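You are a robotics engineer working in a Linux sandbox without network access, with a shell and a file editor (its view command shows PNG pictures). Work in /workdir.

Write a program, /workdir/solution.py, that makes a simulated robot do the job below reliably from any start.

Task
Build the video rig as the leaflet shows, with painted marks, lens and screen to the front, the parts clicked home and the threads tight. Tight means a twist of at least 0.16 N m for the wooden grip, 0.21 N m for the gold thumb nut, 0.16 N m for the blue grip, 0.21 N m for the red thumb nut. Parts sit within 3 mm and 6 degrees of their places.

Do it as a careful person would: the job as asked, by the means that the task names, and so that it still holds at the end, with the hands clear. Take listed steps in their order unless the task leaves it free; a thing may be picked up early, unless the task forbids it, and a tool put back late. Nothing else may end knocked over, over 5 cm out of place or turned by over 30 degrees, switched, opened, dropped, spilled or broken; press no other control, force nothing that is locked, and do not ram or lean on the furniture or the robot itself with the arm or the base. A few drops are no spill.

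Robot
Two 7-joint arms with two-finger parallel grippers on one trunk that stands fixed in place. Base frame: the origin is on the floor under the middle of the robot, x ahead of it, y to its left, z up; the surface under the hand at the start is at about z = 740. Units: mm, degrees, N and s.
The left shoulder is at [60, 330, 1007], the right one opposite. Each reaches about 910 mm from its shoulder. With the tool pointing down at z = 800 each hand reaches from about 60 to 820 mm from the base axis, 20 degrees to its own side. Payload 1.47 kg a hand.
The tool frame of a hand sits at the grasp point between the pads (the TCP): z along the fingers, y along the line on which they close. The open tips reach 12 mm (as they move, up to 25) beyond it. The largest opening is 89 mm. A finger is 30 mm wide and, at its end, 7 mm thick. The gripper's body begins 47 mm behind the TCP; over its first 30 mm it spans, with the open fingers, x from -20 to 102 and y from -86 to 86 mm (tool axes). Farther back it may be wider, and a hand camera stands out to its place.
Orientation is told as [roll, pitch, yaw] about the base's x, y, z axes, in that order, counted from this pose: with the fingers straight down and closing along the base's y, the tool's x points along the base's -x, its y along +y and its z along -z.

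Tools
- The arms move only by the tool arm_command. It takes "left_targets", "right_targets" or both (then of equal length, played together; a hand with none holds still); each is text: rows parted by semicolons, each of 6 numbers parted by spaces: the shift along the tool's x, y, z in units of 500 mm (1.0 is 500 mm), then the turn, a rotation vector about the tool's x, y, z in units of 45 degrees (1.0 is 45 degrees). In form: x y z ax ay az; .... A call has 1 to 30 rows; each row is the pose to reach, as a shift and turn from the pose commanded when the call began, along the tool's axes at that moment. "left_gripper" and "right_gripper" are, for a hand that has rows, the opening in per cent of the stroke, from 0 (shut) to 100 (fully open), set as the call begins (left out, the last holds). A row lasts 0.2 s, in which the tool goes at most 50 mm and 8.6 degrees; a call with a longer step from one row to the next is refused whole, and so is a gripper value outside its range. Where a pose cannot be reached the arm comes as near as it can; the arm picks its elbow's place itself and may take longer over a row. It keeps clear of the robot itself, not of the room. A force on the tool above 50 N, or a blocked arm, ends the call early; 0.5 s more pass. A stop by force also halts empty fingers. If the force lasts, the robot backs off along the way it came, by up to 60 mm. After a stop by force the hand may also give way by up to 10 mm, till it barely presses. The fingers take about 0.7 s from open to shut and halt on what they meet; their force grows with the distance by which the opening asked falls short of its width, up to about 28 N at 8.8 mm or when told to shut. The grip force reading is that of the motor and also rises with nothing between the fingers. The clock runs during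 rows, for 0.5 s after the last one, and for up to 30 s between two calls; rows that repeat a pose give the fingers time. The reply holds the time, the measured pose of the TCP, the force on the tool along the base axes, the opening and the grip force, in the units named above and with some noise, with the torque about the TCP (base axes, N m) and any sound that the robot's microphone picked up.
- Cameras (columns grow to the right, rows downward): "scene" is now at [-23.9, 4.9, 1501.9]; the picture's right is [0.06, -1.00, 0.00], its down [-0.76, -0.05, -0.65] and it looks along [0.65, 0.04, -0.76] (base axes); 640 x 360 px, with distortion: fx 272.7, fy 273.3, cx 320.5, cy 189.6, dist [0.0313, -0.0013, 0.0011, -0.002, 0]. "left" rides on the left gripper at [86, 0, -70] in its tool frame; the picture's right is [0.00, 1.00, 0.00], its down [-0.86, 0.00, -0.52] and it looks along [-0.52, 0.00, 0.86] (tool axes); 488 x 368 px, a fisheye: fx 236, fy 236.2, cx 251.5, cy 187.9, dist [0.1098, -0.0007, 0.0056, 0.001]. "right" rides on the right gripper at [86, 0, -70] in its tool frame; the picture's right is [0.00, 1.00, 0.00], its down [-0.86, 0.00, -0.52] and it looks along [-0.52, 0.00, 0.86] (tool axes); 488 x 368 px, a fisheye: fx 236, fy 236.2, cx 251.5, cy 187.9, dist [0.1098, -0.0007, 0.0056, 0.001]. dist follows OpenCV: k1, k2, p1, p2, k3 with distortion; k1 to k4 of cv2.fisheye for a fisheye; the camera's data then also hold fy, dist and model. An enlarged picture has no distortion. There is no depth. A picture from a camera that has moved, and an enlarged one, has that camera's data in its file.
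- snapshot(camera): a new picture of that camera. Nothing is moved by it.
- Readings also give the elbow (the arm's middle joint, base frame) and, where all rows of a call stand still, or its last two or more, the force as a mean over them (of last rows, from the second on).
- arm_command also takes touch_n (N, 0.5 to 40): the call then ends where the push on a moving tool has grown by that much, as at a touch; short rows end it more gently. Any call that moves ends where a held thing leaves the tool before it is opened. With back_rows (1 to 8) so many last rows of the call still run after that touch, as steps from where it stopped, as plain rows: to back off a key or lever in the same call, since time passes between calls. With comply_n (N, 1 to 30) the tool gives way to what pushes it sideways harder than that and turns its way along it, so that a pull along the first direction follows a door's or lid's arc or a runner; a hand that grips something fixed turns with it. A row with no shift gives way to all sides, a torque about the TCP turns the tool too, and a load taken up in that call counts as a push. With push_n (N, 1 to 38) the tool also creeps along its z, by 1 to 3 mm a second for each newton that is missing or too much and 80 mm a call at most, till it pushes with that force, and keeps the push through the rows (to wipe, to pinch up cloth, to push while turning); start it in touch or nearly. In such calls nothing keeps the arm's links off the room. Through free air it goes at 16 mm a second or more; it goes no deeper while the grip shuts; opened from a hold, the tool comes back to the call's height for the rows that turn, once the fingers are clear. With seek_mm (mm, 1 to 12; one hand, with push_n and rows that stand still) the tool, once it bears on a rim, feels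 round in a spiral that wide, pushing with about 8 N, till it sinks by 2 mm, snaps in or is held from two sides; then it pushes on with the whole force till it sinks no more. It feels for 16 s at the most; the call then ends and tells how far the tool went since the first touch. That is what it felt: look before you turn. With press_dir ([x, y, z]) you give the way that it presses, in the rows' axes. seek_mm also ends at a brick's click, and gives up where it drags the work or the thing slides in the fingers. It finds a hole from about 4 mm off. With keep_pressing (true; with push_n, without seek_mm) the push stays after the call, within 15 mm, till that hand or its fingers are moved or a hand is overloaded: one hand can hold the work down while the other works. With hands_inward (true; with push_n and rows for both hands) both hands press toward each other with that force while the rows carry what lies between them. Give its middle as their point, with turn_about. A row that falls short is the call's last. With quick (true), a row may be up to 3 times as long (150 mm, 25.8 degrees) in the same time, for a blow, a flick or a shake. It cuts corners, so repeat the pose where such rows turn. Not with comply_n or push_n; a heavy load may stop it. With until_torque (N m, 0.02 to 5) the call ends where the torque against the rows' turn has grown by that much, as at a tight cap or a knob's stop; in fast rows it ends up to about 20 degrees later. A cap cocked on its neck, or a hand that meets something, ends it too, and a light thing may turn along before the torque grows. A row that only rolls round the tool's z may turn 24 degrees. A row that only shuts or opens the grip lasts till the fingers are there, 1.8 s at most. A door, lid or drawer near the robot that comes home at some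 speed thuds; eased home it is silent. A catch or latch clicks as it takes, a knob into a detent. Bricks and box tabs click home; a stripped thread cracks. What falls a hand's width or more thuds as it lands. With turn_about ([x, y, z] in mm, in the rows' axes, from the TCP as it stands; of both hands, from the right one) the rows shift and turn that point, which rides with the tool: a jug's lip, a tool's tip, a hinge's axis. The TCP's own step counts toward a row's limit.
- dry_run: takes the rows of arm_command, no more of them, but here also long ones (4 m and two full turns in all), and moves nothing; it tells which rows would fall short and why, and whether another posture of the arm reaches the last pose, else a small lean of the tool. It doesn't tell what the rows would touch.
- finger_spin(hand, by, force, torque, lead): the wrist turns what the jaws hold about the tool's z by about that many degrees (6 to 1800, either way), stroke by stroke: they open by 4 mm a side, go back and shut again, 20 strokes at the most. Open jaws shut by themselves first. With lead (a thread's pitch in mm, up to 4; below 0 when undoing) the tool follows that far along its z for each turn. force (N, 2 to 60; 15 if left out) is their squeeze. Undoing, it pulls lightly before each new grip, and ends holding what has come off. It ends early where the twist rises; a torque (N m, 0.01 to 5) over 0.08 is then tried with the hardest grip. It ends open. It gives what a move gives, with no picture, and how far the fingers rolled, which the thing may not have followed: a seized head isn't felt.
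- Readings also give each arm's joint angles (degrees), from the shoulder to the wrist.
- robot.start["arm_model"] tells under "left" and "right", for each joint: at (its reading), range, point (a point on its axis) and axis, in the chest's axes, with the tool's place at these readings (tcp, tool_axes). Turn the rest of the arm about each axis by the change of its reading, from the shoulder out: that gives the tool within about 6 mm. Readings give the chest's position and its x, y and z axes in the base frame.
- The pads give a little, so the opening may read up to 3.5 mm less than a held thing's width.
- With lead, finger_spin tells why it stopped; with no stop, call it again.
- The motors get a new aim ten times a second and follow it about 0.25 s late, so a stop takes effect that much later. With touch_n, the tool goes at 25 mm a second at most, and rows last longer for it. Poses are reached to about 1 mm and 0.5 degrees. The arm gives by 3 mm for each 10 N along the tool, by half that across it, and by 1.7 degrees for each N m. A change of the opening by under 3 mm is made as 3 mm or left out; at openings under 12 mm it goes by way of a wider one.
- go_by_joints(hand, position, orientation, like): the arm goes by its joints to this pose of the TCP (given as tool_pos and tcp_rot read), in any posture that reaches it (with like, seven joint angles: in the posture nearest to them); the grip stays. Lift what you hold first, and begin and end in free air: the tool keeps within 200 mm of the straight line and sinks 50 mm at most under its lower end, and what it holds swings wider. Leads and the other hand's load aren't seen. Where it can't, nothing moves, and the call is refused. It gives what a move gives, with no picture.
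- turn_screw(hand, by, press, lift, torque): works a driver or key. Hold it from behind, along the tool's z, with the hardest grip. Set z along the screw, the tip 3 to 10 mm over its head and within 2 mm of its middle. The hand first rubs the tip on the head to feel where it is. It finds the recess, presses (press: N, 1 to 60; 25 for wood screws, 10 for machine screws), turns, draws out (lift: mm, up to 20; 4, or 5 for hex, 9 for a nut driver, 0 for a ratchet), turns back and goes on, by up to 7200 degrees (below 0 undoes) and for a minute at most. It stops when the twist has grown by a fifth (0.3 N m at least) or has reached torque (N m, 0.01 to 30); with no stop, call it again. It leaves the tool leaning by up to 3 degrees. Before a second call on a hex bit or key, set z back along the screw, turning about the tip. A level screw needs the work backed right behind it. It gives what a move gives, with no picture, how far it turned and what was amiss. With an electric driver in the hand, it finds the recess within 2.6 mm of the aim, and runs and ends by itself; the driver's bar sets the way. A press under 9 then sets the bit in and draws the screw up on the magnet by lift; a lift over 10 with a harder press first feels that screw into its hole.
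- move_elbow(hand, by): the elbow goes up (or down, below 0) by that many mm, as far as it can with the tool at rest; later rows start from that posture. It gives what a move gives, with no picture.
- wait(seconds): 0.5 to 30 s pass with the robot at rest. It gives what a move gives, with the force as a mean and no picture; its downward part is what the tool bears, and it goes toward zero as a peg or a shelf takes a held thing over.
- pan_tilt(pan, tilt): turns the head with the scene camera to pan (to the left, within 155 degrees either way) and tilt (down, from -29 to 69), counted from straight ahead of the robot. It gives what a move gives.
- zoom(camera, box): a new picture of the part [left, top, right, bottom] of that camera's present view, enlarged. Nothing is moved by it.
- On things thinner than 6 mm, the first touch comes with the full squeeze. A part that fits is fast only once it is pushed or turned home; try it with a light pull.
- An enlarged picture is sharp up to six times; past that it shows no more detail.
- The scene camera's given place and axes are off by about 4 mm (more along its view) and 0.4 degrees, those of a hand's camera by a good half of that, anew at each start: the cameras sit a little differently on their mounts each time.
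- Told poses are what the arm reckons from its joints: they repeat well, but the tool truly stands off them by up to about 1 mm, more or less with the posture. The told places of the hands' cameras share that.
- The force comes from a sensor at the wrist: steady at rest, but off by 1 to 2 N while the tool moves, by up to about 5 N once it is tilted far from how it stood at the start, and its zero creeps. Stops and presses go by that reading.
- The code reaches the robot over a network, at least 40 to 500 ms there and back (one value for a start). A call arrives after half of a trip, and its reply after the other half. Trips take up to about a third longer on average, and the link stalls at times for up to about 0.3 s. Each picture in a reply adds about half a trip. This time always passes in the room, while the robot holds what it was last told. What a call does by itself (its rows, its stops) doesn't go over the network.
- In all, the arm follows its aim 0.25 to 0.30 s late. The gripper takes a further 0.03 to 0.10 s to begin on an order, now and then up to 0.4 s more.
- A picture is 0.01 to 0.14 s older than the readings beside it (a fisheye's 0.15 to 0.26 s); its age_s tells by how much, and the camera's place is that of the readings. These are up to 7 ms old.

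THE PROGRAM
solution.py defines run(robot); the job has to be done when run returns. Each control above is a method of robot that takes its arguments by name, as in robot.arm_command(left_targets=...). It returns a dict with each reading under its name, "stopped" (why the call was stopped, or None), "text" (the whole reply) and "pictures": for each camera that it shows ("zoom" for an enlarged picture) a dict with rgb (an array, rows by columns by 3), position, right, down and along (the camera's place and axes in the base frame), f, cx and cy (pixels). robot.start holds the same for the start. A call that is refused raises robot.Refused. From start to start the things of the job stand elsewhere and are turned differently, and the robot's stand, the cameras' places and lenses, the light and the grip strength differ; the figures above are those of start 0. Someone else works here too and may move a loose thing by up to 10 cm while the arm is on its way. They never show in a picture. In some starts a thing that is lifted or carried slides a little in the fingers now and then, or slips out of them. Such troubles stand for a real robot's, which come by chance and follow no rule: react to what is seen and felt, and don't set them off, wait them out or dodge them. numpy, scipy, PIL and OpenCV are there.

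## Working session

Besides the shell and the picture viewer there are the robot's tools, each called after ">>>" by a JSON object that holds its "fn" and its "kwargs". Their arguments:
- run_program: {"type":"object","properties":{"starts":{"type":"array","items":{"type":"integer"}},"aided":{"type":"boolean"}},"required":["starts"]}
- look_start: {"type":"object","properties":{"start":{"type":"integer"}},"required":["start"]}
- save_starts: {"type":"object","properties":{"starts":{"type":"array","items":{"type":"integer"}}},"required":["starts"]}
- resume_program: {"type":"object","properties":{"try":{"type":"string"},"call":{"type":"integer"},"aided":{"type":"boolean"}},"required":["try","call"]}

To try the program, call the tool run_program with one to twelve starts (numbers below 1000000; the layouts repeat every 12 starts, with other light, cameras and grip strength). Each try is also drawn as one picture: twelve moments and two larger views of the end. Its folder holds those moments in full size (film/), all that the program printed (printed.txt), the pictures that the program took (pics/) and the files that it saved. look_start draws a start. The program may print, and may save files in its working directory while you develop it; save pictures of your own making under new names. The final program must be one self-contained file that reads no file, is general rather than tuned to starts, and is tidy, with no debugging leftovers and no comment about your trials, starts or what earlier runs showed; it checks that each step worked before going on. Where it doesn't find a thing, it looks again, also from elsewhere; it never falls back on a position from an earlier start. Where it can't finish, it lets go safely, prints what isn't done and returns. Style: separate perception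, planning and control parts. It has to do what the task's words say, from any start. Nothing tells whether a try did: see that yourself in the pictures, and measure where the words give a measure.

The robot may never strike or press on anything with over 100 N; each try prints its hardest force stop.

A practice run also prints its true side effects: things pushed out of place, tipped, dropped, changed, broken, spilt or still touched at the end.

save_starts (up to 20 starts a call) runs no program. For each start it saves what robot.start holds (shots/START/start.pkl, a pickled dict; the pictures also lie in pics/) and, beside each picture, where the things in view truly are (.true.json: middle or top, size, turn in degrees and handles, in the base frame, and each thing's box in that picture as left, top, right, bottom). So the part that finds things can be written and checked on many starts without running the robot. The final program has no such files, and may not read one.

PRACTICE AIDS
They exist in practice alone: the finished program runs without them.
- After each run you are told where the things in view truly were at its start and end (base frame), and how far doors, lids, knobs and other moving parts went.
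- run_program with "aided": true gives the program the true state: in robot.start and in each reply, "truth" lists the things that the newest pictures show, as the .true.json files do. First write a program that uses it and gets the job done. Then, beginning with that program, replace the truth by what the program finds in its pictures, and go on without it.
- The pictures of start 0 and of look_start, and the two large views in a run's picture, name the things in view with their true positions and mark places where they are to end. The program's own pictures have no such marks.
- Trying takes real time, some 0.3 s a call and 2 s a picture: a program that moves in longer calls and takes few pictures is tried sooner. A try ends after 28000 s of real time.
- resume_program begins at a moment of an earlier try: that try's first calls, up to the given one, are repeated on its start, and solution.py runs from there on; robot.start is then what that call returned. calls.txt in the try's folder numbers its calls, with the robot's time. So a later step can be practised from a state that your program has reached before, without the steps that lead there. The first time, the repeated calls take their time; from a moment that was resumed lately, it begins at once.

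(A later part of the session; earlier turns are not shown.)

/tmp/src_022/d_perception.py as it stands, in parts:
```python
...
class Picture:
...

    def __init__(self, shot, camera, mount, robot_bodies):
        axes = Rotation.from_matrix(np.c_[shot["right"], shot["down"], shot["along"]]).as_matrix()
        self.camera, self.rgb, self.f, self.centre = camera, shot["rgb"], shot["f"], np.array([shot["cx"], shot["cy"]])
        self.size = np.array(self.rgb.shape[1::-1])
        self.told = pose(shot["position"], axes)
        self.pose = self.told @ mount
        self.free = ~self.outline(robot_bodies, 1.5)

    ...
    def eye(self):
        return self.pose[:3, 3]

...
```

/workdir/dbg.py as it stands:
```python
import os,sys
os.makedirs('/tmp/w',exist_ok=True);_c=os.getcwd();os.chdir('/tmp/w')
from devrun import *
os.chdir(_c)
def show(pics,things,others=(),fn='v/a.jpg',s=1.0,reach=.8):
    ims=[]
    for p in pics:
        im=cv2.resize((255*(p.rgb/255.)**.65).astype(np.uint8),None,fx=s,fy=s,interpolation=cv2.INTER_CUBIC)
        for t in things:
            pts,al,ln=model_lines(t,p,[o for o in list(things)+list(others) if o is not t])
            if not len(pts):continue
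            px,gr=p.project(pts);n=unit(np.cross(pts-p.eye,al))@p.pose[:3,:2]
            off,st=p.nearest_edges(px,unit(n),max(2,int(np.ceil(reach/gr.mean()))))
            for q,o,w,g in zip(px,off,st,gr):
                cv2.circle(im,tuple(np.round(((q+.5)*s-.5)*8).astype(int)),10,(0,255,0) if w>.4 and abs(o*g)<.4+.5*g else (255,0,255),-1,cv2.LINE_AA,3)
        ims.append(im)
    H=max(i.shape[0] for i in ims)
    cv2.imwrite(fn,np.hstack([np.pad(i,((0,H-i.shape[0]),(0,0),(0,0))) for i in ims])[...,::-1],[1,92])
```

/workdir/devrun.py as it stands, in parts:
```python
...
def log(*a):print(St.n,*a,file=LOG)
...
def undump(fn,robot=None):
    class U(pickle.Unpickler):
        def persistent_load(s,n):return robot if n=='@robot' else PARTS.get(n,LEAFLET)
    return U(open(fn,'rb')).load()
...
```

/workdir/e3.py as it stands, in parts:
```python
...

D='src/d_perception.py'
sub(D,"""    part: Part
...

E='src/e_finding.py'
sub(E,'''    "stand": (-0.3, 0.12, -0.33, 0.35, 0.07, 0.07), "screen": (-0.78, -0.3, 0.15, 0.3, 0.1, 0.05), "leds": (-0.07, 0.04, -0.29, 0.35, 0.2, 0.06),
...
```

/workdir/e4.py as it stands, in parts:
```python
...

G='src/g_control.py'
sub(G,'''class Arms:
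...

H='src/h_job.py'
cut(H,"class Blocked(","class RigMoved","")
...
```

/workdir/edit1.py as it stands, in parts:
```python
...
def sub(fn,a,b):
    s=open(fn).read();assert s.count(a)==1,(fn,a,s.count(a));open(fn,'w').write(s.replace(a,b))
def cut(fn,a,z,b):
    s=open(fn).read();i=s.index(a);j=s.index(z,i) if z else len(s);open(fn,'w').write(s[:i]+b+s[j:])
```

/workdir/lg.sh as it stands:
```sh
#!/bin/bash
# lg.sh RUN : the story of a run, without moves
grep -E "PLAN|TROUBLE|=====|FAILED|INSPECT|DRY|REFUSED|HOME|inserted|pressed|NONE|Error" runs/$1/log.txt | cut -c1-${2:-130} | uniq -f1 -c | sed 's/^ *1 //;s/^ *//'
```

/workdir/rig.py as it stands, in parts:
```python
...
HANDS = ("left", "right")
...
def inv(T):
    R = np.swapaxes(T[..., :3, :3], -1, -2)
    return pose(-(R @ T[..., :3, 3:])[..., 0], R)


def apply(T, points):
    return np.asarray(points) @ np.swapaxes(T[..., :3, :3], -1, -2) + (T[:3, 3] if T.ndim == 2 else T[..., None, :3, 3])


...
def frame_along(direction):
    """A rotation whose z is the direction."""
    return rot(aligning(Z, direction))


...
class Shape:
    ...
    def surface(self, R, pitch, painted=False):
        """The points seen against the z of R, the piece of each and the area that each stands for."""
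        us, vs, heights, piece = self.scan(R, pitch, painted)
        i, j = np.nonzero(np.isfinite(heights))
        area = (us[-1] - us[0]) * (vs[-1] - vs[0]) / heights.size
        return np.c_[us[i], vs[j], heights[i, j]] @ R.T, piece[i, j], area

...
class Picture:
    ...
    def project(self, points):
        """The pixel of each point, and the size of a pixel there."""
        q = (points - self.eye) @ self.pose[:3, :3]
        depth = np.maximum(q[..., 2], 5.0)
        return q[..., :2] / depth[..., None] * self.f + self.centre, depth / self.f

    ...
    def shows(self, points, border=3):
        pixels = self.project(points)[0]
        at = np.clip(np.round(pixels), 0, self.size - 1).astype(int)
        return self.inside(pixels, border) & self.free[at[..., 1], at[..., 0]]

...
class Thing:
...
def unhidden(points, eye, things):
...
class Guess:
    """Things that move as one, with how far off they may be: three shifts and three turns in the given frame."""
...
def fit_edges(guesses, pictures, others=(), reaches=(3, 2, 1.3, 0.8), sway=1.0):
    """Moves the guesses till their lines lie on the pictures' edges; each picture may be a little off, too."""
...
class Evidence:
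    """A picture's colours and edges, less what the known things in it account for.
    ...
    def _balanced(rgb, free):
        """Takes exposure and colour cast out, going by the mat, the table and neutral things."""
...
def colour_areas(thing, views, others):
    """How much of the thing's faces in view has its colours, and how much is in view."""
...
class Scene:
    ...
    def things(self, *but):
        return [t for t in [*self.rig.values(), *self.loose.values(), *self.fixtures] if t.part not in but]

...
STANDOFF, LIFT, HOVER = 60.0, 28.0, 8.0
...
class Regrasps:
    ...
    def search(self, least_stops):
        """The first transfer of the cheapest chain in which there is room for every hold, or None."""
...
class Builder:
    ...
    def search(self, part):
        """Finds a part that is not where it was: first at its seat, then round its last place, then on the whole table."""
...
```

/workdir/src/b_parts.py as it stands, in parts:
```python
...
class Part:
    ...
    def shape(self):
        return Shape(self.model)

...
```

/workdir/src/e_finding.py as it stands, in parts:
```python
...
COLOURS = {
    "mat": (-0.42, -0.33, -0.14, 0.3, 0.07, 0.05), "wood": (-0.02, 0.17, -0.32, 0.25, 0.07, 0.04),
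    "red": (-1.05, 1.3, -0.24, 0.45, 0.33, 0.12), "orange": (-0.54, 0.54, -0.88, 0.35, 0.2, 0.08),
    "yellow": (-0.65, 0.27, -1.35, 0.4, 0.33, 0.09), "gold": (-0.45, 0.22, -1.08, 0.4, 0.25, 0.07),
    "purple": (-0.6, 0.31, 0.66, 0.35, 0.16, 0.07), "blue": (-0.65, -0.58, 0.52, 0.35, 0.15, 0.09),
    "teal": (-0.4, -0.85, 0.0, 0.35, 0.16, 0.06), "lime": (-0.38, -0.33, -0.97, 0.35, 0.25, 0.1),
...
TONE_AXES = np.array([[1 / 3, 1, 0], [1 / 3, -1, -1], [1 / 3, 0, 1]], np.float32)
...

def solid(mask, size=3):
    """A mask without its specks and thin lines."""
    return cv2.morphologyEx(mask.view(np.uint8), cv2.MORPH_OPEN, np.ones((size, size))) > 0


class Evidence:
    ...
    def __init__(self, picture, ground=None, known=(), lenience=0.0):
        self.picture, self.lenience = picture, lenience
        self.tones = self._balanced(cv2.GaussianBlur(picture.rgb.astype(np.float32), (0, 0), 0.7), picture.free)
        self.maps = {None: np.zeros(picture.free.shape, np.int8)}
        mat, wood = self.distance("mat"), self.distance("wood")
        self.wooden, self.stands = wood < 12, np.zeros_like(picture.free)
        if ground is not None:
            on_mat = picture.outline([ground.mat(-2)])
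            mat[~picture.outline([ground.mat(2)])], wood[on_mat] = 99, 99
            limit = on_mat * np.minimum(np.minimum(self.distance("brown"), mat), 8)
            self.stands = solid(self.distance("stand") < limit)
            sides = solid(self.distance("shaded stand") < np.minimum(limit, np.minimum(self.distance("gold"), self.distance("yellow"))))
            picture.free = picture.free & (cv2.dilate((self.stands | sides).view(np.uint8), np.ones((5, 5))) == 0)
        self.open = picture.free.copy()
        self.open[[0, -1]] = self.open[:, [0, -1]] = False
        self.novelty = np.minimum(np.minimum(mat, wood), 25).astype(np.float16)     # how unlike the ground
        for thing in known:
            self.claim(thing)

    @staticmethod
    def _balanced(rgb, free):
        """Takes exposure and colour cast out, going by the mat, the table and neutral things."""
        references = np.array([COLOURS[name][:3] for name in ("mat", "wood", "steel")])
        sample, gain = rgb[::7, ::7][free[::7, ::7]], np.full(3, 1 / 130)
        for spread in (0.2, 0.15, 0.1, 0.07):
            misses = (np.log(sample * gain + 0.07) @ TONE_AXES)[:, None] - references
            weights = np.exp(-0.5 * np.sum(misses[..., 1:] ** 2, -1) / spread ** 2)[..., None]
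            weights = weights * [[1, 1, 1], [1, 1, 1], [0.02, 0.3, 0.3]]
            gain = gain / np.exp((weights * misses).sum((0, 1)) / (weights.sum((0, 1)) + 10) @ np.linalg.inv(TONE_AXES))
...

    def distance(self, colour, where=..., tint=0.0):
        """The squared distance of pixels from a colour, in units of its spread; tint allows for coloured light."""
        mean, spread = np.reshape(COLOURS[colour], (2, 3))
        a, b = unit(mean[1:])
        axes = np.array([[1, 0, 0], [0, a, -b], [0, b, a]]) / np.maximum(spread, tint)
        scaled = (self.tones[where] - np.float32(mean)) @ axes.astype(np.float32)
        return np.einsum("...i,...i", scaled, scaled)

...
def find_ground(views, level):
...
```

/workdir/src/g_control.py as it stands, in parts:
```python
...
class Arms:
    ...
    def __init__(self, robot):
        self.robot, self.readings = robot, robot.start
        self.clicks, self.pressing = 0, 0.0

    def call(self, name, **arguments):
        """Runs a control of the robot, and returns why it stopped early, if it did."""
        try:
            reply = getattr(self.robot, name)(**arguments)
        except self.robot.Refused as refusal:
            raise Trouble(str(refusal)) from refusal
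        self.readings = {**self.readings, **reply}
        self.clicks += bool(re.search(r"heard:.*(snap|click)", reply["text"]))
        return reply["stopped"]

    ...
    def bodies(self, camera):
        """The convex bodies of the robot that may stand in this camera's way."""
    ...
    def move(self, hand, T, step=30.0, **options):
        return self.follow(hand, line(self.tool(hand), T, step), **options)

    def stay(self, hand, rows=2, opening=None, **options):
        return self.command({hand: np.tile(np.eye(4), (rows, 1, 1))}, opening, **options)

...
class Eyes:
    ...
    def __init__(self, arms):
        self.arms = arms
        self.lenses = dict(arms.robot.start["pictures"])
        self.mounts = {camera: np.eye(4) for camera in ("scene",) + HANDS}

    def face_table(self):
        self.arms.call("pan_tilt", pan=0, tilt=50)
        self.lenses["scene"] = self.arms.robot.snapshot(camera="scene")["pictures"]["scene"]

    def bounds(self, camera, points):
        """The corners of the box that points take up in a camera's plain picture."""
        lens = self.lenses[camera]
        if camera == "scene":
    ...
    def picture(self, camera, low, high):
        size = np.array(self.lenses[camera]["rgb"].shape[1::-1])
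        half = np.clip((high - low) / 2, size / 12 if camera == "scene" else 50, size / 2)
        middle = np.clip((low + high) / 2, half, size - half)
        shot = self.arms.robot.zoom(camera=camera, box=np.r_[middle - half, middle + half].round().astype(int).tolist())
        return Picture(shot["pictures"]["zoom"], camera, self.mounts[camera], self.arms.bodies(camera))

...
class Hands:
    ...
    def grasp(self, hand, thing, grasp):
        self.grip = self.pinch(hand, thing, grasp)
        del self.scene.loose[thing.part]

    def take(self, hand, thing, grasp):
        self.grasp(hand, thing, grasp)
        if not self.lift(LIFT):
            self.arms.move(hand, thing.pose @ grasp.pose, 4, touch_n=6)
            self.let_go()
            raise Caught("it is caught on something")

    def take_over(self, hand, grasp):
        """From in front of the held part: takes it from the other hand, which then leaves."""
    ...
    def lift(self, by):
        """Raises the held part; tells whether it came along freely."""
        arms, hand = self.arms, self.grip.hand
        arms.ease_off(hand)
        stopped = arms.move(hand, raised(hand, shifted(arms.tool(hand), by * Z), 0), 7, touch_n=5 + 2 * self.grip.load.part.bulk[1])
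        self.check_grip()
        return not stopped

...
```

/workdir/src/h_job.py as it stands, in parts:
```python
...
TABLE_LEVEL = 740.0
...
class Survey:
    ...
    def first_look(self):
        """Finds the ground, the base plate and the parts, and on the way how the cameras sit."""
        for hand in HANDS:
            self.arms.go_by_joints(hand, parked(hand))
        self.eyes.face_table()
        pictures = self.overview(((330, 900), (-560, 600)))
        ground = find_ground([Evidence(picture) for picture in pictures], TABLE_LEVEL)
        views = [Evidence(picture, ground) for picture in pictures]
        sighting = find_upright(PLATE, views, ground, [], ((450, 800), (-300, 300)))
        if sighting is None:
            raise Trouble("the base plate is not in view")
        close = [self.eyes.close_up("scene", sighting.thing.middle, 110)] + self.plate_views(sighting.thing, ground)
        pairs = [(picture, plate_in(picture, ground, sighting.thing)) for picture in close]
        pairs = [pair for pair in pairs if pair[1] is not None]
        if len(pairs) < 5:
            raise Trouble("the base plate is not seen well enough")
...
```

```bash
cd /workdir && cat r1.py; python3 - <<'E'
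import glob,re,collections
d=collections.defaultdict(list)
for f in glob.glob('runs/02[3-9]_*/log.txt'):
    for l in open(f,errors='ignore'):
        m=re.search(r'atseat (.*?) sup ([\d.]+) col ([\d.]+)',l)
        if m:d[m[1]].append((float(m[2]),float(m[3])))
for k,v in d.items():
    v.sort(key=lambda p:p[0]+p[1]);print(k,len(v),' '.join('%.2f/%.2f'%p for p in v[:5]),'| minsup %.2f mincol %.2f'%(min(p[0] for p in v),min(p[1] for p in v)))
E
grep -a -h "atseat.*NONE\|atseat None" runs/02[3-9]_*/log.txt | head; ./lg.sh 029_start30 | sed -n '/gold thumb/,/red thumb/p' | head -30
```

```text
from dbg import *
import glob
for fn in sys.argv[1:]:
  for f in sorted(glob.glob('runs/'+fn+'*')):
    o=undump(f);t0=time.time();kind=f.split('_')[-1][:4]
    if kind=='look':
        thing,pics,ground,others=o[:4]
        mk=lambda ps:[Evidence(p,ground,[t for t in others if t.part is not PLATE]) for p in ps]
        v=mk(pics);r=rig.recheck(thing,v,mk(o[4]) if len(o)>5 else [],ground,others)
        print(f[5:],desc(thing),'->',r and desc(r),r and (f1([mark_shown(Thing(r.part,r.pose@T),v,others) for T in r.part.twins]),facing(r,v,others)[1]),'%.1fs'%(time.time()-t0))
    if kind=='hand':
        thing,tool,pics,others=o[:4];v=[Evidence(p) for p in pics];g=fit_in_hand(thing,tool,v,others)
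        print(f[5:],thing.part.name,'sup %.2f'%g.support,f1(gap(g.pose,thing.pose)),f1([mark_shown(Thing(thing.part,g.pose@T),v,others) for T in thing.part.twins]),'%.1fs'%(time.time()-t0))
    if kind=='seat':
        thing,seat,pics,others=o[:4];v=[Evidence(p) for p in pics];g=fit_at_seat(thing,seat,v,others)
        print(f[5:],thing.part.name,g and ('sup %.2f'%g.support,f1(misfit(g.things[0],seat))),'%.1fs'%(time.time()-t0))
filter holder 18 0.48/0.95 0.52/0.96 0.73/0.91 0.76/1.00 0.78/0.99 | minsup 0.48 mincol 0.91
release plate 12 0.90/0.92 0.91/0.92 0.92/0.92 0.93/0.92 0.92/0.93 | minsup 0.90 mincol 0.92
camera 24 0.62/0.94 0.65/0.93 0.67/0.92 0.67/0.93 0.69/0.92 | minsup 0.62 mincol 0.92
orange battery 13 0.90/0.91 0.94/0.89 0.91/0.92 0.90/0.94 0.91/0.93 | minsup 0.90 mincol 0.89
bubble level 12 0.99/0.81 0.95/0.97 0.96/0.98 0.96/0.99 0.98/0.98 | minsup 0.95 mincol 0.81
memory card 11 0.86/0.71 0.83/0.75 0.81/0.77 0.92/0.72 0.92/0.74 | minsup 0.81 mincol 0.71
purple filter 12 0.76/0.63 0.80/0.60 0.81/0.62 0.79/0.65 0.80/0.65 | minsup 0.76 mincol 0.60
yellow filter 12 0.89/0.80 0.91/0.79 0.94/0.79 0.96/0.82 0.92/0.86 | minsup 0.89 mincol 0.79
lens hood 12 0.60/0.54 0.76/0.97 0.77/0.96 0.79/0.95 0.78/0.96 | minsup 0.60 mincol 0.54
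wooden grip 12 0.78/0.93 0.79/0.94 0.79/0.95 0.81/0.93 0.81/0.94 | minsup 0.78 mincol 0.93
blue grip 12 0.59/0.46 0.86/0.95 0.86/0.96 0.87/0.95 0.87/0.96 | minsup 0.59 mincol 0.46
top bar 11 0.81/0.81 0.77/0.91 0.80/0.93 0.82/0.92 0.83/0.92 | minsup 0.77 mincol 0.81
gold thumb nut 11 0.87/0.99 0.88/0.99 0.89/0.99 0.90/0.98 0.90/0.99 | minsup 0.87 mincol 0.98
red thumb nut 13 0.87/0.98 0.87/0.99 0.87/0.99 0.89/0.97 0.88/0.99 | minsup 0.87 mincol 0.97
mic mount 11 0.85/0.94 0.87/0.94 0.87/0.95 0.90/0.93 0.89/0.94 | minsup 0.85 mincol 0.93
LED light 12 0.86/0.56 0.80/0.83 0.82/0.84 0.95/0.73 0.83/0.90 | minsup 0.80 mincol 0.56
monitor 12 0.67/0.98 0.69/0.97 0.69/0.99 0.73/0.96 0.74/0.95 | minsup 0.67 mincol 0.94
diffuser 123 0.55/0.60 0.56/0.63 0.59/0.64 0.58/0.65 0.59/0.64 | minsup 0.55 mincol 0.54
teal battery 19 0.82/0.86 0.83/0.88 0.87/0.84 0.85/0.89 0.90/0.87 | minsup 0.82 mincol 0.84
microphone 14 0.65/0.94 0.69/0.90 0.67/0.93 0.64/0.97 0.71/0.94 | minsup 0.64 mincol 0.90
810  atseat red thumb nut NONE  [896.0, 911.0]
407  atseat orange battery NONE  [811.0, 856.0]
478  atseat memory card NONE  [748.0, 750.0]
765  atseat purple filter NONE  [761.0, 825.0]
1195  atseat mic mount NONE  None
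1398  atseat monitor NONE  None
1510  atseat diffuser NONE  [748.0, 810.0]
1582  atseat diffuser NONE  [748.0, 810.0]
1654  atseat diffuser NONE  [748.0, 810.0]
1717  atseat diffuser NONE  [748.0, 810.0]
596 PLAN gold thumb nut right x 29.4 lean 15/15 aside to (320.0 0.0 740.2) cost 6.5 centre (0.0 -0.2 10.0)
4 605 TROUBLE in put_down : there is no place to put it down
641  recheck NONE 
641 TROUBLE in plan_transfer : no grasp is free
641 TROUBLE in plan_drag : no grasp is free, and it cannot be drawn into the open
650 PLAN gold thumb nut right x 29.4 lean 0/0 aside to (320.0 0.0 740.2) cost 6.1 centre (0.0 -0.0 9.6)
667 PLAN top bar left x 22.0 lean 0/0 final cost 1.3 centre (0.0 0.0 18.0)
690  inserted True clicks 6 height 0.9
694  INSPECT top bar fast False (0.7 0.0 2.5)
694 ===== gold thumb nut
694 PLAN gold thumb nut left x 29.4 lean 0/0 final cost 2.0 centre (0.0 -0.0 9.6)
714  inserted True clicks 6 height 8.2
725  INSPECT gold thumb nut fast True (1.1 -0.1 0.1)
725 ===== red thumb nut
```

```bash
cd /workdir && grep -a -E "^10[4-9][0-9] " runs/029_start28/log.txt | grep -a -v "  l r\|  r r" | cut -c1-150 | head -30; grep -n -A3 'Part("diffuser"' src/b_parts.py; cat > q8.py <<'E'
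from dbg import *
ims=[]
for f in sys.argv[1:]:
    o=undump('runs/'+f+'_seat.pkl');thing,seat,pics,others=o[:4];v=[Evidence(p) for p in pics]
    g=Guess([Thing(thing.part,seat)],[.8,.8,.6,1,1,1]);fit_edges([g],pics,others,(3,2,1.3,.8))
    print(f,[p.camera for p in pics],'sup %.2f'%g.support,'seen %.0f'%g.seen,[np.round(colour_areas(g.things[0],[x],others)) for x in v])
    for x in v:
        p=x.picture;t=g.things[0];shape=t.part.shape
        points, piece, area = shape.surface(frame_along(apply(inv(t.pose), p.eye) - shape.middle), shape.radius / 16, True)
        points=apply(t.pose,points);s=p.shows(points);s[s]=unhidden(points[s],p.eye,others)
        px=np.round(p.project(points[s])[0]).astype(int)
        if len(px):print('   ',np.round(np.percentile(x.tones[px[:,1],px[:,0]].astype(float),[20,50,80],axis=0),2).tolist())
    show(pics,g.things,others,fn='/tmp/a.png',s=.8);ims.append(cv2.imread('/tmp/a.png'))
W=max(i.shape[1] for i in ims)
cv2.imwrite('v/a.jpg',np.vstack([np.pad(i,((0,0),(0,W-i.shape[1]),(0,0))) for i in ims]))
E
python3 q8.py 029_start28/k/1052 029_start28/k/1064 029_start28/k/1084
```

```text
1042  inhand sup 0.92 seen 382 d (0.4 0.2 -0.1) (-0.2 0.2 -0.1) doubt (0.4 0.3 0.4 0.3 0.2 0.3) err(0.3 0.2 -1.5)
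1042  rig True (598.0 -21.1 747.0) -0.4 err(1.0 -0.1 -0.5)
1042  pair seat-nominal (-0.5 0.6 0.7) (-0.1 -0.1 0.5) held-seat (-5.1 0.8 79.0) (0.2 -0.2 -0.1)
1045  inhand sup 0.92 seen 378 d (-0.0 -0.3 0.3) (0.1 0.3 -0.2) doubt (0.4 0.3 0.4 0.3 0.2 0.3) err(0.1 0.1 -1.6)
1045  rig True (598.2 -20.8 747.0) -0.4 err(1.2 0.2 -0.5)
1045  pair seat-nominal (-0.5 0.6 0.7) (-0.0 -0.2 0.5) held-seat (-0.4 -0.4 53.7) (0.2 -0.2 0.0)
1045  insert rise 2 tool at seat (621.3 -20.5 988.9)
1048  inserted True clicks 8 height 2.1
1052  rig True (598.1 -20.8 747.0) -0.4 err(1.1 0.2 -0.5)
1052  atseat diffuser NONE  [918.0, 980.0]
1063    r go_b  (300.1 -620.1 1059.8) (0.2 0.0 130.1) F (0.8 0.5 -0.1)  w 88.8
1064  rig True (598.2 -21.1 747.0) -0.5 err(1.2 -0.1 -0.5)
1064  atseat diffuser NONE  [918.0, 980.0]
1064 TROUBLE in look_at_seat : it is not in its seat
1073  atseat diffuser sup 0.97 col 0.54 err(1.3 0.1 -2.1) [918.0, 980.0]
1084  rig True (597.7 -20.9 747.0) -0.5 err(0.7 0.1 -0.5)
1084  atseat diffuser NONE  [918.0, 980.0]
1084 TROUBLE in look_at_seat : it is not in its seat
1099  recheck diffus (682.2 -38.6 785.6) up(-0.00 1.00 0.01) yaw -36 err(57.2 -17.5 -163.5) moved(3.8) v5/4
1099 TROUBLE in plan_transfer : no grasp is free
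1099 TROUBLE in plan_drag : no grasp is free, and it cannot be drawn into the open
1099 TROUBLE in plan_transfer : no grasp is free
1099 TROUBLE in plan_drag : no grasp is free, and it cannot be drawn into the open
1099 TROUBLE in plan_transfer : no grasp is free
1099 TROUBLE in plan_drag : no grasp is free, and it cannot be drawn into the open
1099 TROUBLE in plan_transfer : no grasp is free
1099 TROUBLE in plan_drag : no grasp is free, and it cannot be drawn into the open
1099 TROUBLE in plan_transfer : no grasp is free
1099 TROUBLE in plan_drag : no grasp is free, and it cannot be drawn into the open
1099 TROUBLE in plan_transfer : no grasp is free
251:    Part("diffuser", tabbed_model((3.9, 65.4, 45), (23.5, 61.5), "white"), "LED light", (-19.5, 0, 21.2), 46, "slide",
252-         turns=2, press=(0, 0, 62)),
253-    Part("teal battery", card_model(TEAL, "teal"), "LED light", (4, 0, 33.6), 34,
254-         turns=2, press=(0, 0, 48), mark=label(TEAL)),
029_start28/k/1052 ['right', 'scene'] sup 0.96 seen 332 [array([397., 397.]), array([   0., 1963.])]
    [[-0.57, -0.02, -0.08], [-0.16, -0.02, -0.05], [0.32, -0.01, -0.03]]
    [[-0.01, 0.18, -0.34], [0.14, 0.18, -0.33], [0.21, 0.19, -0.32]]
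029_start28/k/1064 ['right', 'right', 'scene'] sup 0.97 seen 535 [array([350., 382.]), array([932., 932.]), array([   0., 1956.])]
    [[-0.31, -0.03, -0.04], [0.48, -0.02, -0.02], [0.66, -0.01, -0.01]]
    [[0.24, -0.01, -0.05], [0.32, 0.01, -0.04], [0.36, 0.02, -0.02]]
    [[0.01, 0.18, -0.33], [0.07, 0.18, -0.33], [0.09, 0.19, -0.32]]
029_start28/k/1084 ['right', 'right', 'scene'] sup 0.93 seen 551 [array([284., 284.]), array([952., 952.]), array([   0., 2005.])]
    [[-0.1, -0.03, -0.05], [0.38, -0.02, -0.03], [0.52, -0.01, -0.01]]
    [[0.22, -0.0, -0.06], [0.29, 0.01, -0.05], [0.34, 0.02, -0.02]]
    [[0.01, 0.18, -0.33], [0.07, 0.18, -0.33], [0.1, 0.19, -0.32]]
```

View /workdir/v/a.jpg

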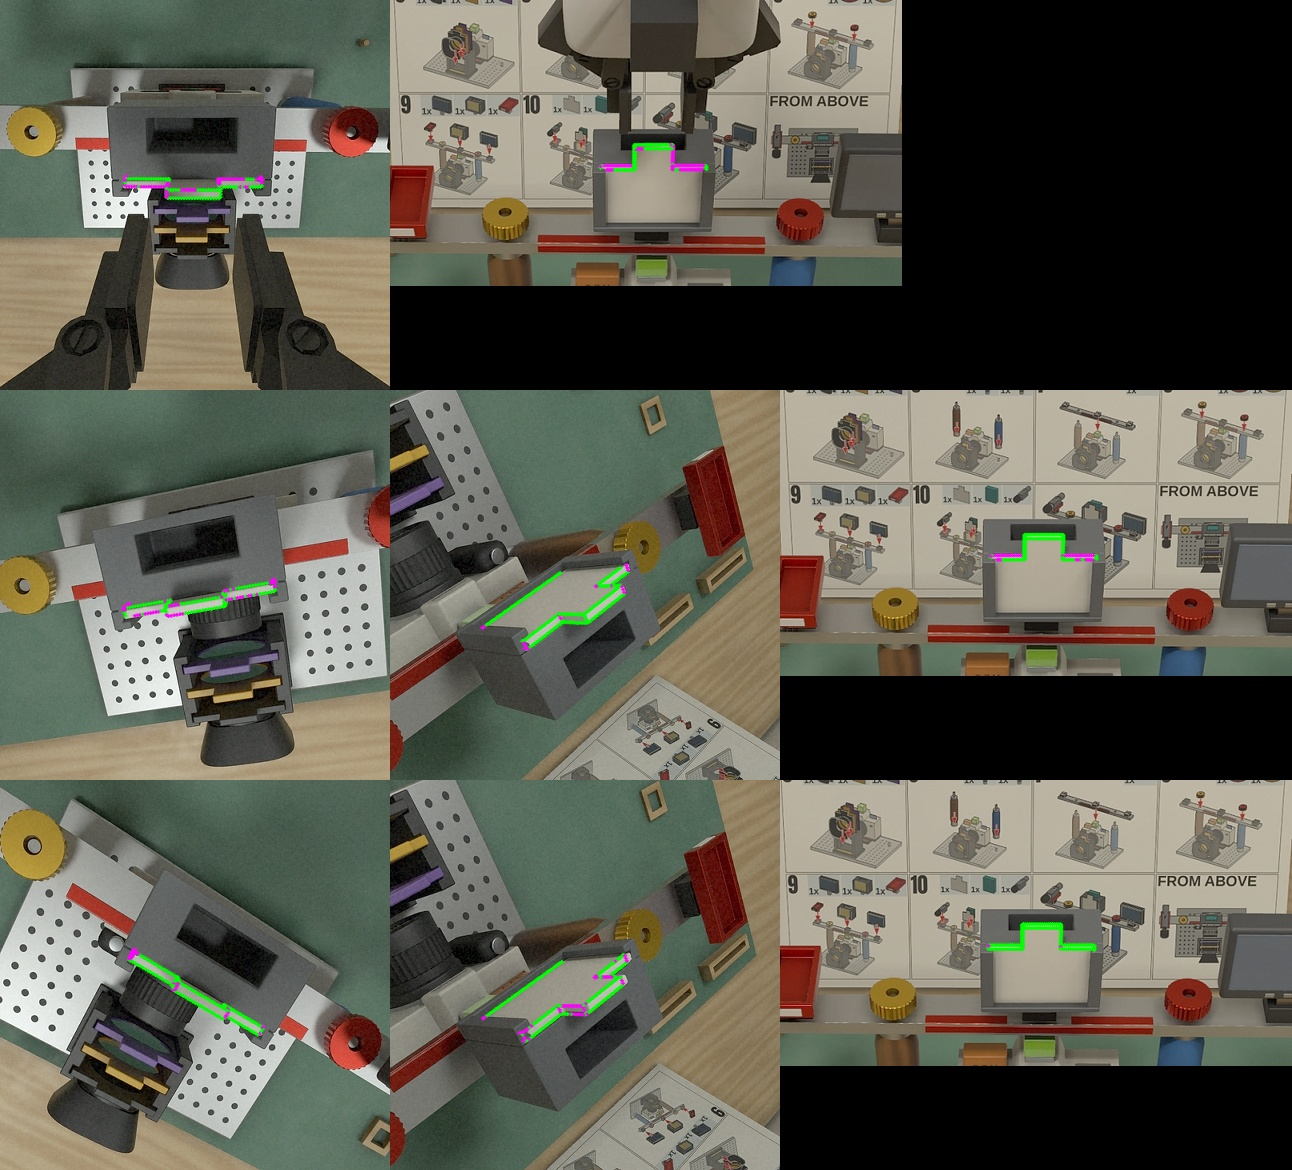

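```bash
cd /workdir && cat > q9.py <<'E'
from dbg import *
import glob,collections
def gain_of(p):
    rgb=cv2.GaussianBlur(p.rgb.astype(np.float32),(0,0),.7);t=Evidence._balanced(rgb,p.free).astype(np.float32)
    lin=np.exp(t@np.linalg.inv(TONE_AXES))-.07;m=rgb.min(2)>25
    return np.log(np.median(lin[m]/rgb[m],0)*130)@TONE_AXES
for r in sys.argv[1:]:
    d=collections.defaultdict(list)
    for f in sorted(glob.glob('runs/'+r+'/k/*'))[::2]:
        o=undump(f);pics=o[1] if 'look' in f else o[2]
        for p in pics:d[p.camera].append((f[-13:-4],gain_of(p)))
    for c,v in d.items():
        g=np.array([x[1] for x in v]);med=np.median(g,0)
        print(r,c,len(g),'median',np.round(med,2),'p5',np.round(np.percentile(g-med,5,axis=0),2),'p95',np.round(np.percentile(g-med,95,axis=0),2))
        print('    outliers',[(n,np.round(x-med,2).tolist()) for n,x in v if np.abs(x-med)[1:].max()>.09][:9])
E
python3 q9.py 029_start28 029_start30 028_start26
```

```text
029_start28 right 33 median [ 0.37 -0.01  0.06] p5 [-0.15 -0.01 -0.03] p95 [0.17 0.02 0.02]
    outliers []
029_start28 scene 61 median [ 0.29 -0.06  0.11] p5 [-0.19 -0.01 -0.27] p95 [0.22 0.16 0.02]
    outliers [('0973_hand', [0.0, 0.1599999964237213, -0.27000001072883606]), ('1042_hand', [-0.07999999821186066, 0.18000000715255737, -0.28999999165534973]), ('1052_seat', [-0.11999999731779099, 0.17000000178813934, -0.28999999165534973]), ('1073_seat', [-0.23999999463558197, 0.18000000715255737, -0.28999999165534973])]
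029_start28 left 32 median [ 0.43 -0.1   0.1 ] p5 [-0.21 -0.04 -0.24] p95 [0.27 0.15 0.04]
    outliers [('0157_hand', [1.0199999809265137, 0.12999999523162842, -0.25]), ('0295_hand', [-0.029999999329447746, 0.18000000715255737, -0.28999999165534973]), ('0301_hand', [0.07999999821186066, 0.17000000178813934, -0.23999999463558197])]
029_start30 left 34 median [ 0.18  0.02 -0.04] p5 [-0.21 -0.04 -0.04] p95 [0.16 0.02 0.02]
    outliers [('0306_hand', [-0.3400000035762787, -0.10999999940395355, -0.03999999910593033])]
029_start30 scene 57 median [0.38 0.01 0.  ] p5 [-0.25 -0.02 -0.03] p95 [0.14 0.01 0.01]
    outliers []
029_start30 right 24 median [ 0.09 -0.01 -0.03] p5 [-0.11 -0.01 -0.03] p95 [0.16 0.03 0.01]
    outliers []
028_start26 right 27 median [0.35 0.01 0.01] p5 [-0.19 -0.02 -0.04] p95 [0.21 0.02 0.03]
    outliers []
028_start26 scene 63 median [ 0.34 -0.06  0.08] p5 [-0.22 -0.   -0.08] p95 [0.16 0.06 0.02]
    outliers [('0785_hand', [0.27000001072883606, 0.11999999731779099, -0.20000000298023224]), ('1083_hand', [0.07000000029802322, 0.12999999523162842, -0.20999999344348907]), ('1123_hand', [-0.07000000029802322, 0.15000000596046448, -0.25])]
028_start26 left 40 median [ 0.51 -0.04  0.03] p5 [-0.22 -0.01 -0.04] p95 [0.21 0.02 0.03]
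    outliers []
```

```bash
cd /workdir && cat > /tmp/e.py <<'E'
from edit1 import *
f='src/e_finding.py'
cut(f,'''    @staticmethod
    def _balanced(rgb, free):''','''    def distance(self, colour''','')
sub(f,'''        self.tones = self._balanced(cv2.GaussianBlur(picture.rgb.astype(np.float32), (0, 0), 0.7), picture.free)
''','''        self.tones = tones(cv2.GaussianBlur(picture.rgb.astype(np.float32), (0, 0), 0.7), colour_cast(picture)).astype(np.float16)
''')
sub(f,'''def solid(mask, size=3):''','''def tones(rgb, cast):
    """Brightness, redness and blueness, with a picture's exposure and colour cast taken out."""
    return np.log(rgb * np.exp(-cast @ np.linalg.inv(TONE_AXES)).astype(np.float32) / 130 + 0.07) @ TONE_AXES


def colour_cast(picture):
    """A picture's exposure and colour cast, going by the mat, the table and neutral things; it stays near its camera's."""
    references = np.array([COLOURS[name][:3] for name in ("mat", "wood", "steel")])
    sample = cv2.blur(picture.rgb, (3, 3))[::7, ::7][picture.free[::7, ::7]]
    usual, leeway = (np.zeros(3), np.inf) if picture.cast is None else (picture.cast, np.array([np.inf, 0.04, 0.04]))
    cast = usual
    for spread in (0.2, 0.15, 0.1, 0.07) if picture.cast is None else (0.07,) * 3:
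        misses = tones(sample, cast)[:, None] - references
        weights = np.exp(-0.5 * np.sum(misses[..., 1:] ** 2, -1) / spread ** 2)[..., None] * [[1, 1, 1], [1, 1, 1], [0.02, 0.3, 0.3]]
        cast = np.clip(cast + (weights * misses).sum((0, 1)) / (weights.sum((0, 1)) + 10), usual - leeway, usual + leeway)
    return cast


def solid(mask, size=3):''')
f='src/d_perception.py'
sub(f,'''    def __init__(self, shot, camera, mount, robot_bodies):
''','''    cast = None     # its camera's usual exposure and colour cast, once that is known

    def __init__(self, shot, camera, mount, cast, robot_bodies):
''')
sub(f,'''        self.pose = self.told @ mount
''','''        self.pose, self.cast = self.told @ mount, cast
''')
f='src/g_control.py'
sub(f,'''        self.mounts = {camera: np.eye(4) for camera in ("scene",) + HANDS}
''','''        self.mounts = {camera: np.eye(4) for camera in ("scene",) + HANDS}
        self.casts = dict.fromkeys(self.mounts)

    def learn_casts(self, pictures):
        """Learns each camera's colour cast from pictures of the table."""
        self.casts = {camera: np.median([colour_cast(p) for p in pictures if p.camera == camera], 0) for camera in self.casts}
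        for picture in pictures:
            picture.cast = self.casts[picture.camera]
''')
sub(f,'''camera, self.mounts[camera], self.arms.bodies(camera))''','''camera, self.mounts[camera], self.casts[camera], self.arms.bodies(camera))''')
sub(f,'''        self.clicks, self.pressing = 0, 0.0
''','''        self.calls, self.clicks, self.pressing = 0, 0, 0.0
''')
sub(f,'''        self.readings = {**self.readings, **reply}
''','''        self.readings = {**self.readings, **reply}
        self.calls += 1
''')
sub(f,'''        if not self.lift(LIFT):
            self.arms.move(hand, thing.pose @ grasp.pose, 4, touch_n=6)
''','''        if not self.lift(LIFT):
            self.arms.stay(hand, 3, comply_n=1)
            if self.lift(LIFT):
                return
            self.arms.move(hand, thing.pose @ grasp.pose, 4, touch_n=6)
''')
f='src/h_job.py'
sub(f,'''        ground = find_ground([Evidence(picture) for picture in pictures], TABLE_LEVEL)
''','''        self.eyes.learn_casts(pictures)
        ground = find_ground([Evidence(picture) for picture in pictures], TABLE_LEVEL)
''')
E
PYTHONPATH=. python3 /tmp/e.py && python3 build.py && grep -n "Picture(\|casts\|mounts\|def dump\|def undump\|__getstate__" devrun.py | head -20; cat > q9.py <<'E'
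from dbg import *
import glob,collections
for r in sys.argv[1:]:
    b,n=undump(sorted(glob.glob('runs/'+r+'/ck_*'))[0])
    ov={id(p):p for t in b.scene.loose.values() for p in t.pictures}.values()
    casts={c:[colour_cast(p) for p in ov if p.camera==c] for c in('scene','left','right')}
    print(r,{c:np.round(v,2).tolist() for c,v in casts.items()})
    casts={c:np.median(v,0) for c,v in casts.items()}
    d=collections.defaultdict(list)
    for f in sorted(glob.glob('runs/'+r+'/k/*'))[::2]:
        o=undump(f);pics=o[1] if 'look' in f else o[2]
        for p in pics:
            a=colour_cast(p);p.cast=casts[p.camera];d[p.camera].append((a,colour_cast(p)))
    for c,v in d.items():
        g=np.array(v);print('  ',c,np.round(casts[c],2),'free median',np.round(np.median(g[:,0],0),2),'tied',np.round(np.percentile(g[:,1],[2,50,98],axis=0),2).tolist())
E
python3 q9.py 029_start28 029_start30 028_start26 028_start24
```

```text
3305 lines
37:def dump(o,fn):
39:def undump(fn,robot=None):
68:Picture.__getstate__=_gs
029_start28 {'scene': [[-0.35, 0.06, -0.1], [-0.09, 0.06, -0.09], [-0.15, 0.06, -0.1], [-0.07, 0.06, -0.09], [-0.31, 0.07, -0.12], [-0.28, 0.06, -0.11]], 'left': [[-0.18, 0.11, -0.08], [-0.35, 0.12, -0.1], [-0.47, 0.12, -0.13], [-0.27, 0.11, -0.1]], 'right': [[-0.35, 0.03, -0.07], [-0.37, 0.01, -0.05], [-0.35, 0.01, -0.06], [-0.33, 0.01, -0.05]]}
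   right [-0.35  0.01 -0.06] free median [-0.37  0.01 -0.06] tied [[-0.56, -0.01, -0.1], [-0.38, 0.01, -0.06], [-0.2, 0.03, -0.02]]
   scene [-0.22  0.06 -0.1 ] free median [-0.29  0.06 -0.11] tied [[-0.54, 0.05, -0.14], [-0.3, 0.07, -0.13], [-0.08, 0.09, -0.08]]
   left [-0.31  0.11 -0.1 ] free median [-0.43  0.1  -0.1 ] tied [[-0.68, 0.09, -0.14], [-0.36, 0.12, -0.11], [-0.19, 0.15, -0.07]]
029_start30 {'scene': [[-0.28, -0.0, 0.0], [-0.09, -0.02, 0.02], [-0.32, 0.0, 0.0], [-0.26, -0.01, 0.01], [-0.05, -0.02, 0.03], [-0.14, -0.01, 0.01]], 'left': [[0.04, -0.03, 0.07], [-0.13, -0.01, 0.04], [-0.03, -0.03, 0.06], [-0.14, -0.03, 0.04]], 'right': [[-0.06, 0.02, 0.02], [0.03, -0.01, 0.05], [-0.0, -0.01, 0.03], [-0.0, -0.02, 0.05]]}
   left [-0.08 -0.03  0.05] free median [-0.19 -0.02  0.04] tied [[-0.36, -0.05, 0.02], [-0.19, -0.03, 0.04], [0.07, -0.0, 0.08]]
   scene [-0.2  -0.01  0.01] free median [-0.38 -0.01 -0.  ] tied [[-0.6, -0.02, -0.03], [-0.38, -0.01, -0.01], [-0.09, 0.02, 0.03]]
   right [-0.   -0.01  0.04] free median [-0.09  0.01  0.03] tied [[-0.26, -0.03, 0.01], [-0.09, 0.01, 0.03], [0.02, 0.03, 0.07]]
028_start26 {'scene': [[-0.37, 0.06, -0.07], [-0.31, 0.06, -0.07], [-0.1, 0.05, -0.05], [-0.12, 0.06, -0.06], [-0.06, 0.05, -0.05], [-0.27, 0.06, -0.06]], 'left': [[-0.34, 0.03, -0.0], [-0.51, 0.04, -0.03], [-0.23, 0.04, 0.01], [-0.47, 0.06, -0.02]], 'right': [[-0.36, 0.0, -0.02], [-0.28, -0.01, -0.01], [-0.24, -0.02, 0.01], [-0.19, -0.02, 0.01]]}
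   right [-0.26 -0.01 -0.  ] free median [-0.35 -0.01 -0.01] tied [[-0.56, -0.04, -0.04], [-0.35, -0.01, -0.01], [-0.14, 0.01, 0.04]]
   scene [-0.19  0.06 -0.06] free median [-0.34  0.06 -0.08] tied [[-0.49, 0.04, -0.1], [-0.33, 0.06, -0.08], [-0.1, 0.08, -0.03]]
   left [-0.4   0.04 -0.01] free median [-0.5   0.04 -0.03] tied [[-0.75, 0.02, -0.05], [-0.5, 0.04, -0.02], [-0.21, 0.06, 0.01]]
028_start24 {'scene': [[-0.22, 0.04, -0.05], [-0.08, 0.03, -0.04], [-0.26, 0.04, -0.05], [0.0, 0.02, -0.03], [-0.02, 0.02, -0.03], [-0.19, 0.03, -0.04]], 'left': [[-0.08, 0.04, -0.02], [-0.27, 0.05, -0.06], [-0.25, 0.06, -0.06], [-0.21, 0.04, -0.05]], 'right': [[-0.23, 0.03, -0.05], [0.0, -0.0, -0.01], [-0.1, 0.01, -0.04], [0.02, 0.01, -0.02]]}
   left [-0.23  0.04 -0.05] free median [-0.28  0.05 -0.05] tied [[-0.49, 0.02, -0.09], [-0.28, 0.05, -0.05], [-0.06, 0.07, -0.01]]
   scene [-0.13  0.03 -0.04] free median [-0.31  0.03 -0.05] tied [[-0.43, 0.01, -0.08], [-0.3, 0.03, -0.06], [-0.05, 0.06, -0.02]]
   right [-0.05  0.01 -0.03] free median [-0.16  0.02 -0.04] tied [[-0.31, -0.01, -0.07], [-0.16, 0.02, -0.04], [-0.01, 0.04, -0.0]]
```

```bash
cd /workdir && grep -a -E "^(59[6-9]|6[0-5][0-9]) " runs/029_start30/log.txt | cut -c1-150 | head -75
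```

```text
596  rig True (596.4 30.8 748.1) -0.1 err(-1.6 -0.2 0.6)
596  atseat blue grip sup 0.88 col 0.97 err(-0.9 -0.1 -0.7) [761.0, 907.0]
596  pair seat-nominal (0.1 -0.0 -0.2) (0.0 -0.2 0.1) held-seat (0.1 0.3 -0.8) (-0.1 0.4 -0.2)
596  INSPECT blue grip fast True (0.3 -0.8 0.4)
596 CHECKPOINT 11 t 1167 cpu 259
596 ===== top bar
596 PLAN gold thumb nut right x 29.4 lean 15/15 aside to (320.0 0.0 740.2) cost 6.5 centre (0.0 -0.2 10.0)
598    r r15 gripper=45.4 (615.7 -146.4 835.4) (0.1 14.9 -145.9) F (-0.5 0.5 -0.4)  w 40.9
600  recheck gold t (634.1 -134.5 755.7) up(-0.00 0.00 1.00) yaw -99 err(-0.9 0.5 0.7) moved(0.6) v6/4
601    r r1  (622.5 -143.3 814.0) (0.1 15.0 -143.9) F (0.0 0.5 0.1)  w 40.9
602    r r8 touch_n=4 (629.1 -138.5 778.9) (0.1 15.0 -143.9) F (-0.4 0.4 -0.1)  w 40.9
603    r r1  (629.1 -138.5 777.8) (0.1 15.0 -143.9) F (-0.2 0.6 -0.2)  w 40.9
604    r r1 gripper=21.8 (629.3 -138.0 776.7) (-0.3 15.3 -144.1) F (-0.3 0.6 -0.1)  w 28.8
605    r r4 touch_n=5.2 (629.2 -137.7 805.5) (-0.3 15.3 -144.1) F (-0.3 0.4 -0.6)  w 28.8
605 TROUBLE in put_down : there is no place to put it down
606    r r3 touch_n=5.2 (629.3 -137.5 819.9) (-0.3 15.3 -144.1) F (-0.4 0.3 -0.9)  w 28.8
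606 TROUBLE in put_down : there is no place to put it down
607    r r3 touch_n=5.2 (629.1 -137.9 835.3) (-0.3 15.3 -144.1) F (-0.3 0.2 -0.8)  w 28.8
607 TROUBLE in put_down : there is no place to put it down
608    r r3 touch_n=5.2 (630.2 -137.7 851.0) (-0.3 15.3 -144.0) F (-0.5 0.5 -0.7)  w 28.8
608 TROUBLE in put_down : there is no place to put it down
610    r r17  (296.9 -618.3 1061.2) (0.3 -0.1 129.6) F (-0.5 0.6 -0.5)  w 28.8
617    l go_b  (447.5 389.8 1096.1) (-0.1 9.9 179.6) F (0.7 1.3 0.6)  w 38.1
620    l go_b  (600.7 389.9 1076.2) (0.0 30.0 180.0) F (-0.3 1.3 1.0)  w 38.1
623    l go_b  (299.0 619.9 1060.4) (-0.1 0.1 -130.0) F (0.5 0.7 0.2)  w 38.1
624    r go_b  (447.7 -389.1 1096.1) (0.0 10.0 -179.8) F (-0.5 0.3 -0.2)  w 28.8
627    r go_b  (600.9 -390.2 1076.0) (0.1 30.1 -179.9) F (-0.4 0.4 -0.5)  w 28.8
630    r go_b  (301.5 -619.1 1060.2) (0.0 -0.1 130.0) F (-0.1 0.4 -0.4)  w 28.8
632    l r16 gripper=100.0 (649.5 604.3 866.7) (-0.1 -5.8 -20.1) F (1.0 1.0 0.5)  w 88.7
635    l r26 gripper=100.0 (574.7 565.9 832.3) (-35.3 21.7 168.8) F (1.2 1.8 0.8)  w 88.7
637    l r3  (569.3 562.5 828.7) (-41.7 14.5 157.4) F (1.5 1.9 0.7)  w 88.7
640    l r15  (299.9 619.6 1060.2) (0.1 0.1 -130.1) F (0.7 1.2 0.5)  w 88.7
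641  recheck NONE 
641  recheck gold t (643.1 614.4 755.6) up(-0.06 -0.89 0.44) yaw 25 err(341.6 1235.6 -281.5) moved(7.4) v6/3
641 TROUBLE in plan_transfer : no grasp is free
641 TROUBLE in plan_drag : no grasp is free, and it cannot be drawn into the open
642    r r3 touch_n=5.2 (300.3 -620.3 1074.9) (0.0 -0.1 129.9) F (-0.4 0.4 -0.3)  w 28.8
644    r r9  (320.0 -539.3 799.5) (-0.2 0.0 120.3) F (-0.4 0.4 -0.3)  w 28.8
646  inhand sup 0.74 seen 225 d (0.0 0.2 0.8) (0.0 0.2 0.1) doubt (0.4 0.3 0.4 0.7 0.8 0.8) err(0.3 -0.0 0.5)
647    r r4 touch_n=4 (319.8 -540.3 776.6) (0.3 -0.3 119.8) F (-0.8 0.6 -0.5)  w 28.8
648    r r8 touch_n=2.5 (320.1 -540.1 772.0) (0.3 -0.3 119.8) F (-0.7 0.6 -0.1)  w 28.8 touch7
649    r r1 gripper=45.4 (320.1 -540.0 772.0) (0.3 -0.3 119.8) F (-0.3 0.3 -0.2)  w 40.0
650    r r4  (319.9 -539.9 832.4) (0.2 -0.2 119.8) F (-0.7 0.5 -0.2)  w 40.0
650 PLAN gold thumb nut right x 29.4 lean 0/0 aside to (320.0 0.0 740.2) cost 6.1 centre (0.0 -0.0 9.6)
652    r r3 gripper=45.4 (319.9 -541.2 829.2) (-0.1 -0.1 135.1) F (-0.5 0.7 -0.3)  w 40.0
654  recheck gold t (318.9 -538.1 747.5) up(-0.00 -0.00 1.00) yaw -149 err(0.9 -0.1 0.5) moved(2.5) v2/0
655    r r1  (319.4 -537.5 807.1) (-0.1 -0.1 136.0) F (-0.6 0.4 0.0)  w 40.0
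656    r r8 touch_n=4 (318.0 -538.3 770.8) (-0.1 0.0 136.0) F (-0.4 0.3 -0.3)  w 40.0
657    r r1  (319.2 -538.4 769.7) (-0.1 0.0 136.0) F (-0.3 0.3 -0.1)  w 40.0
658    r r1 gripper=21.8 (319.2 -538.4 769.5) (-0.1 0.0 136.0) F (-0.2 0.5 -0.1)  w 28.8
659    r r4 touch_n=5.2 (319.2 -538.1 797.3) (-0.1 0.0 136.0) F (0.0 0.4 -0.4)  w 28.8
```

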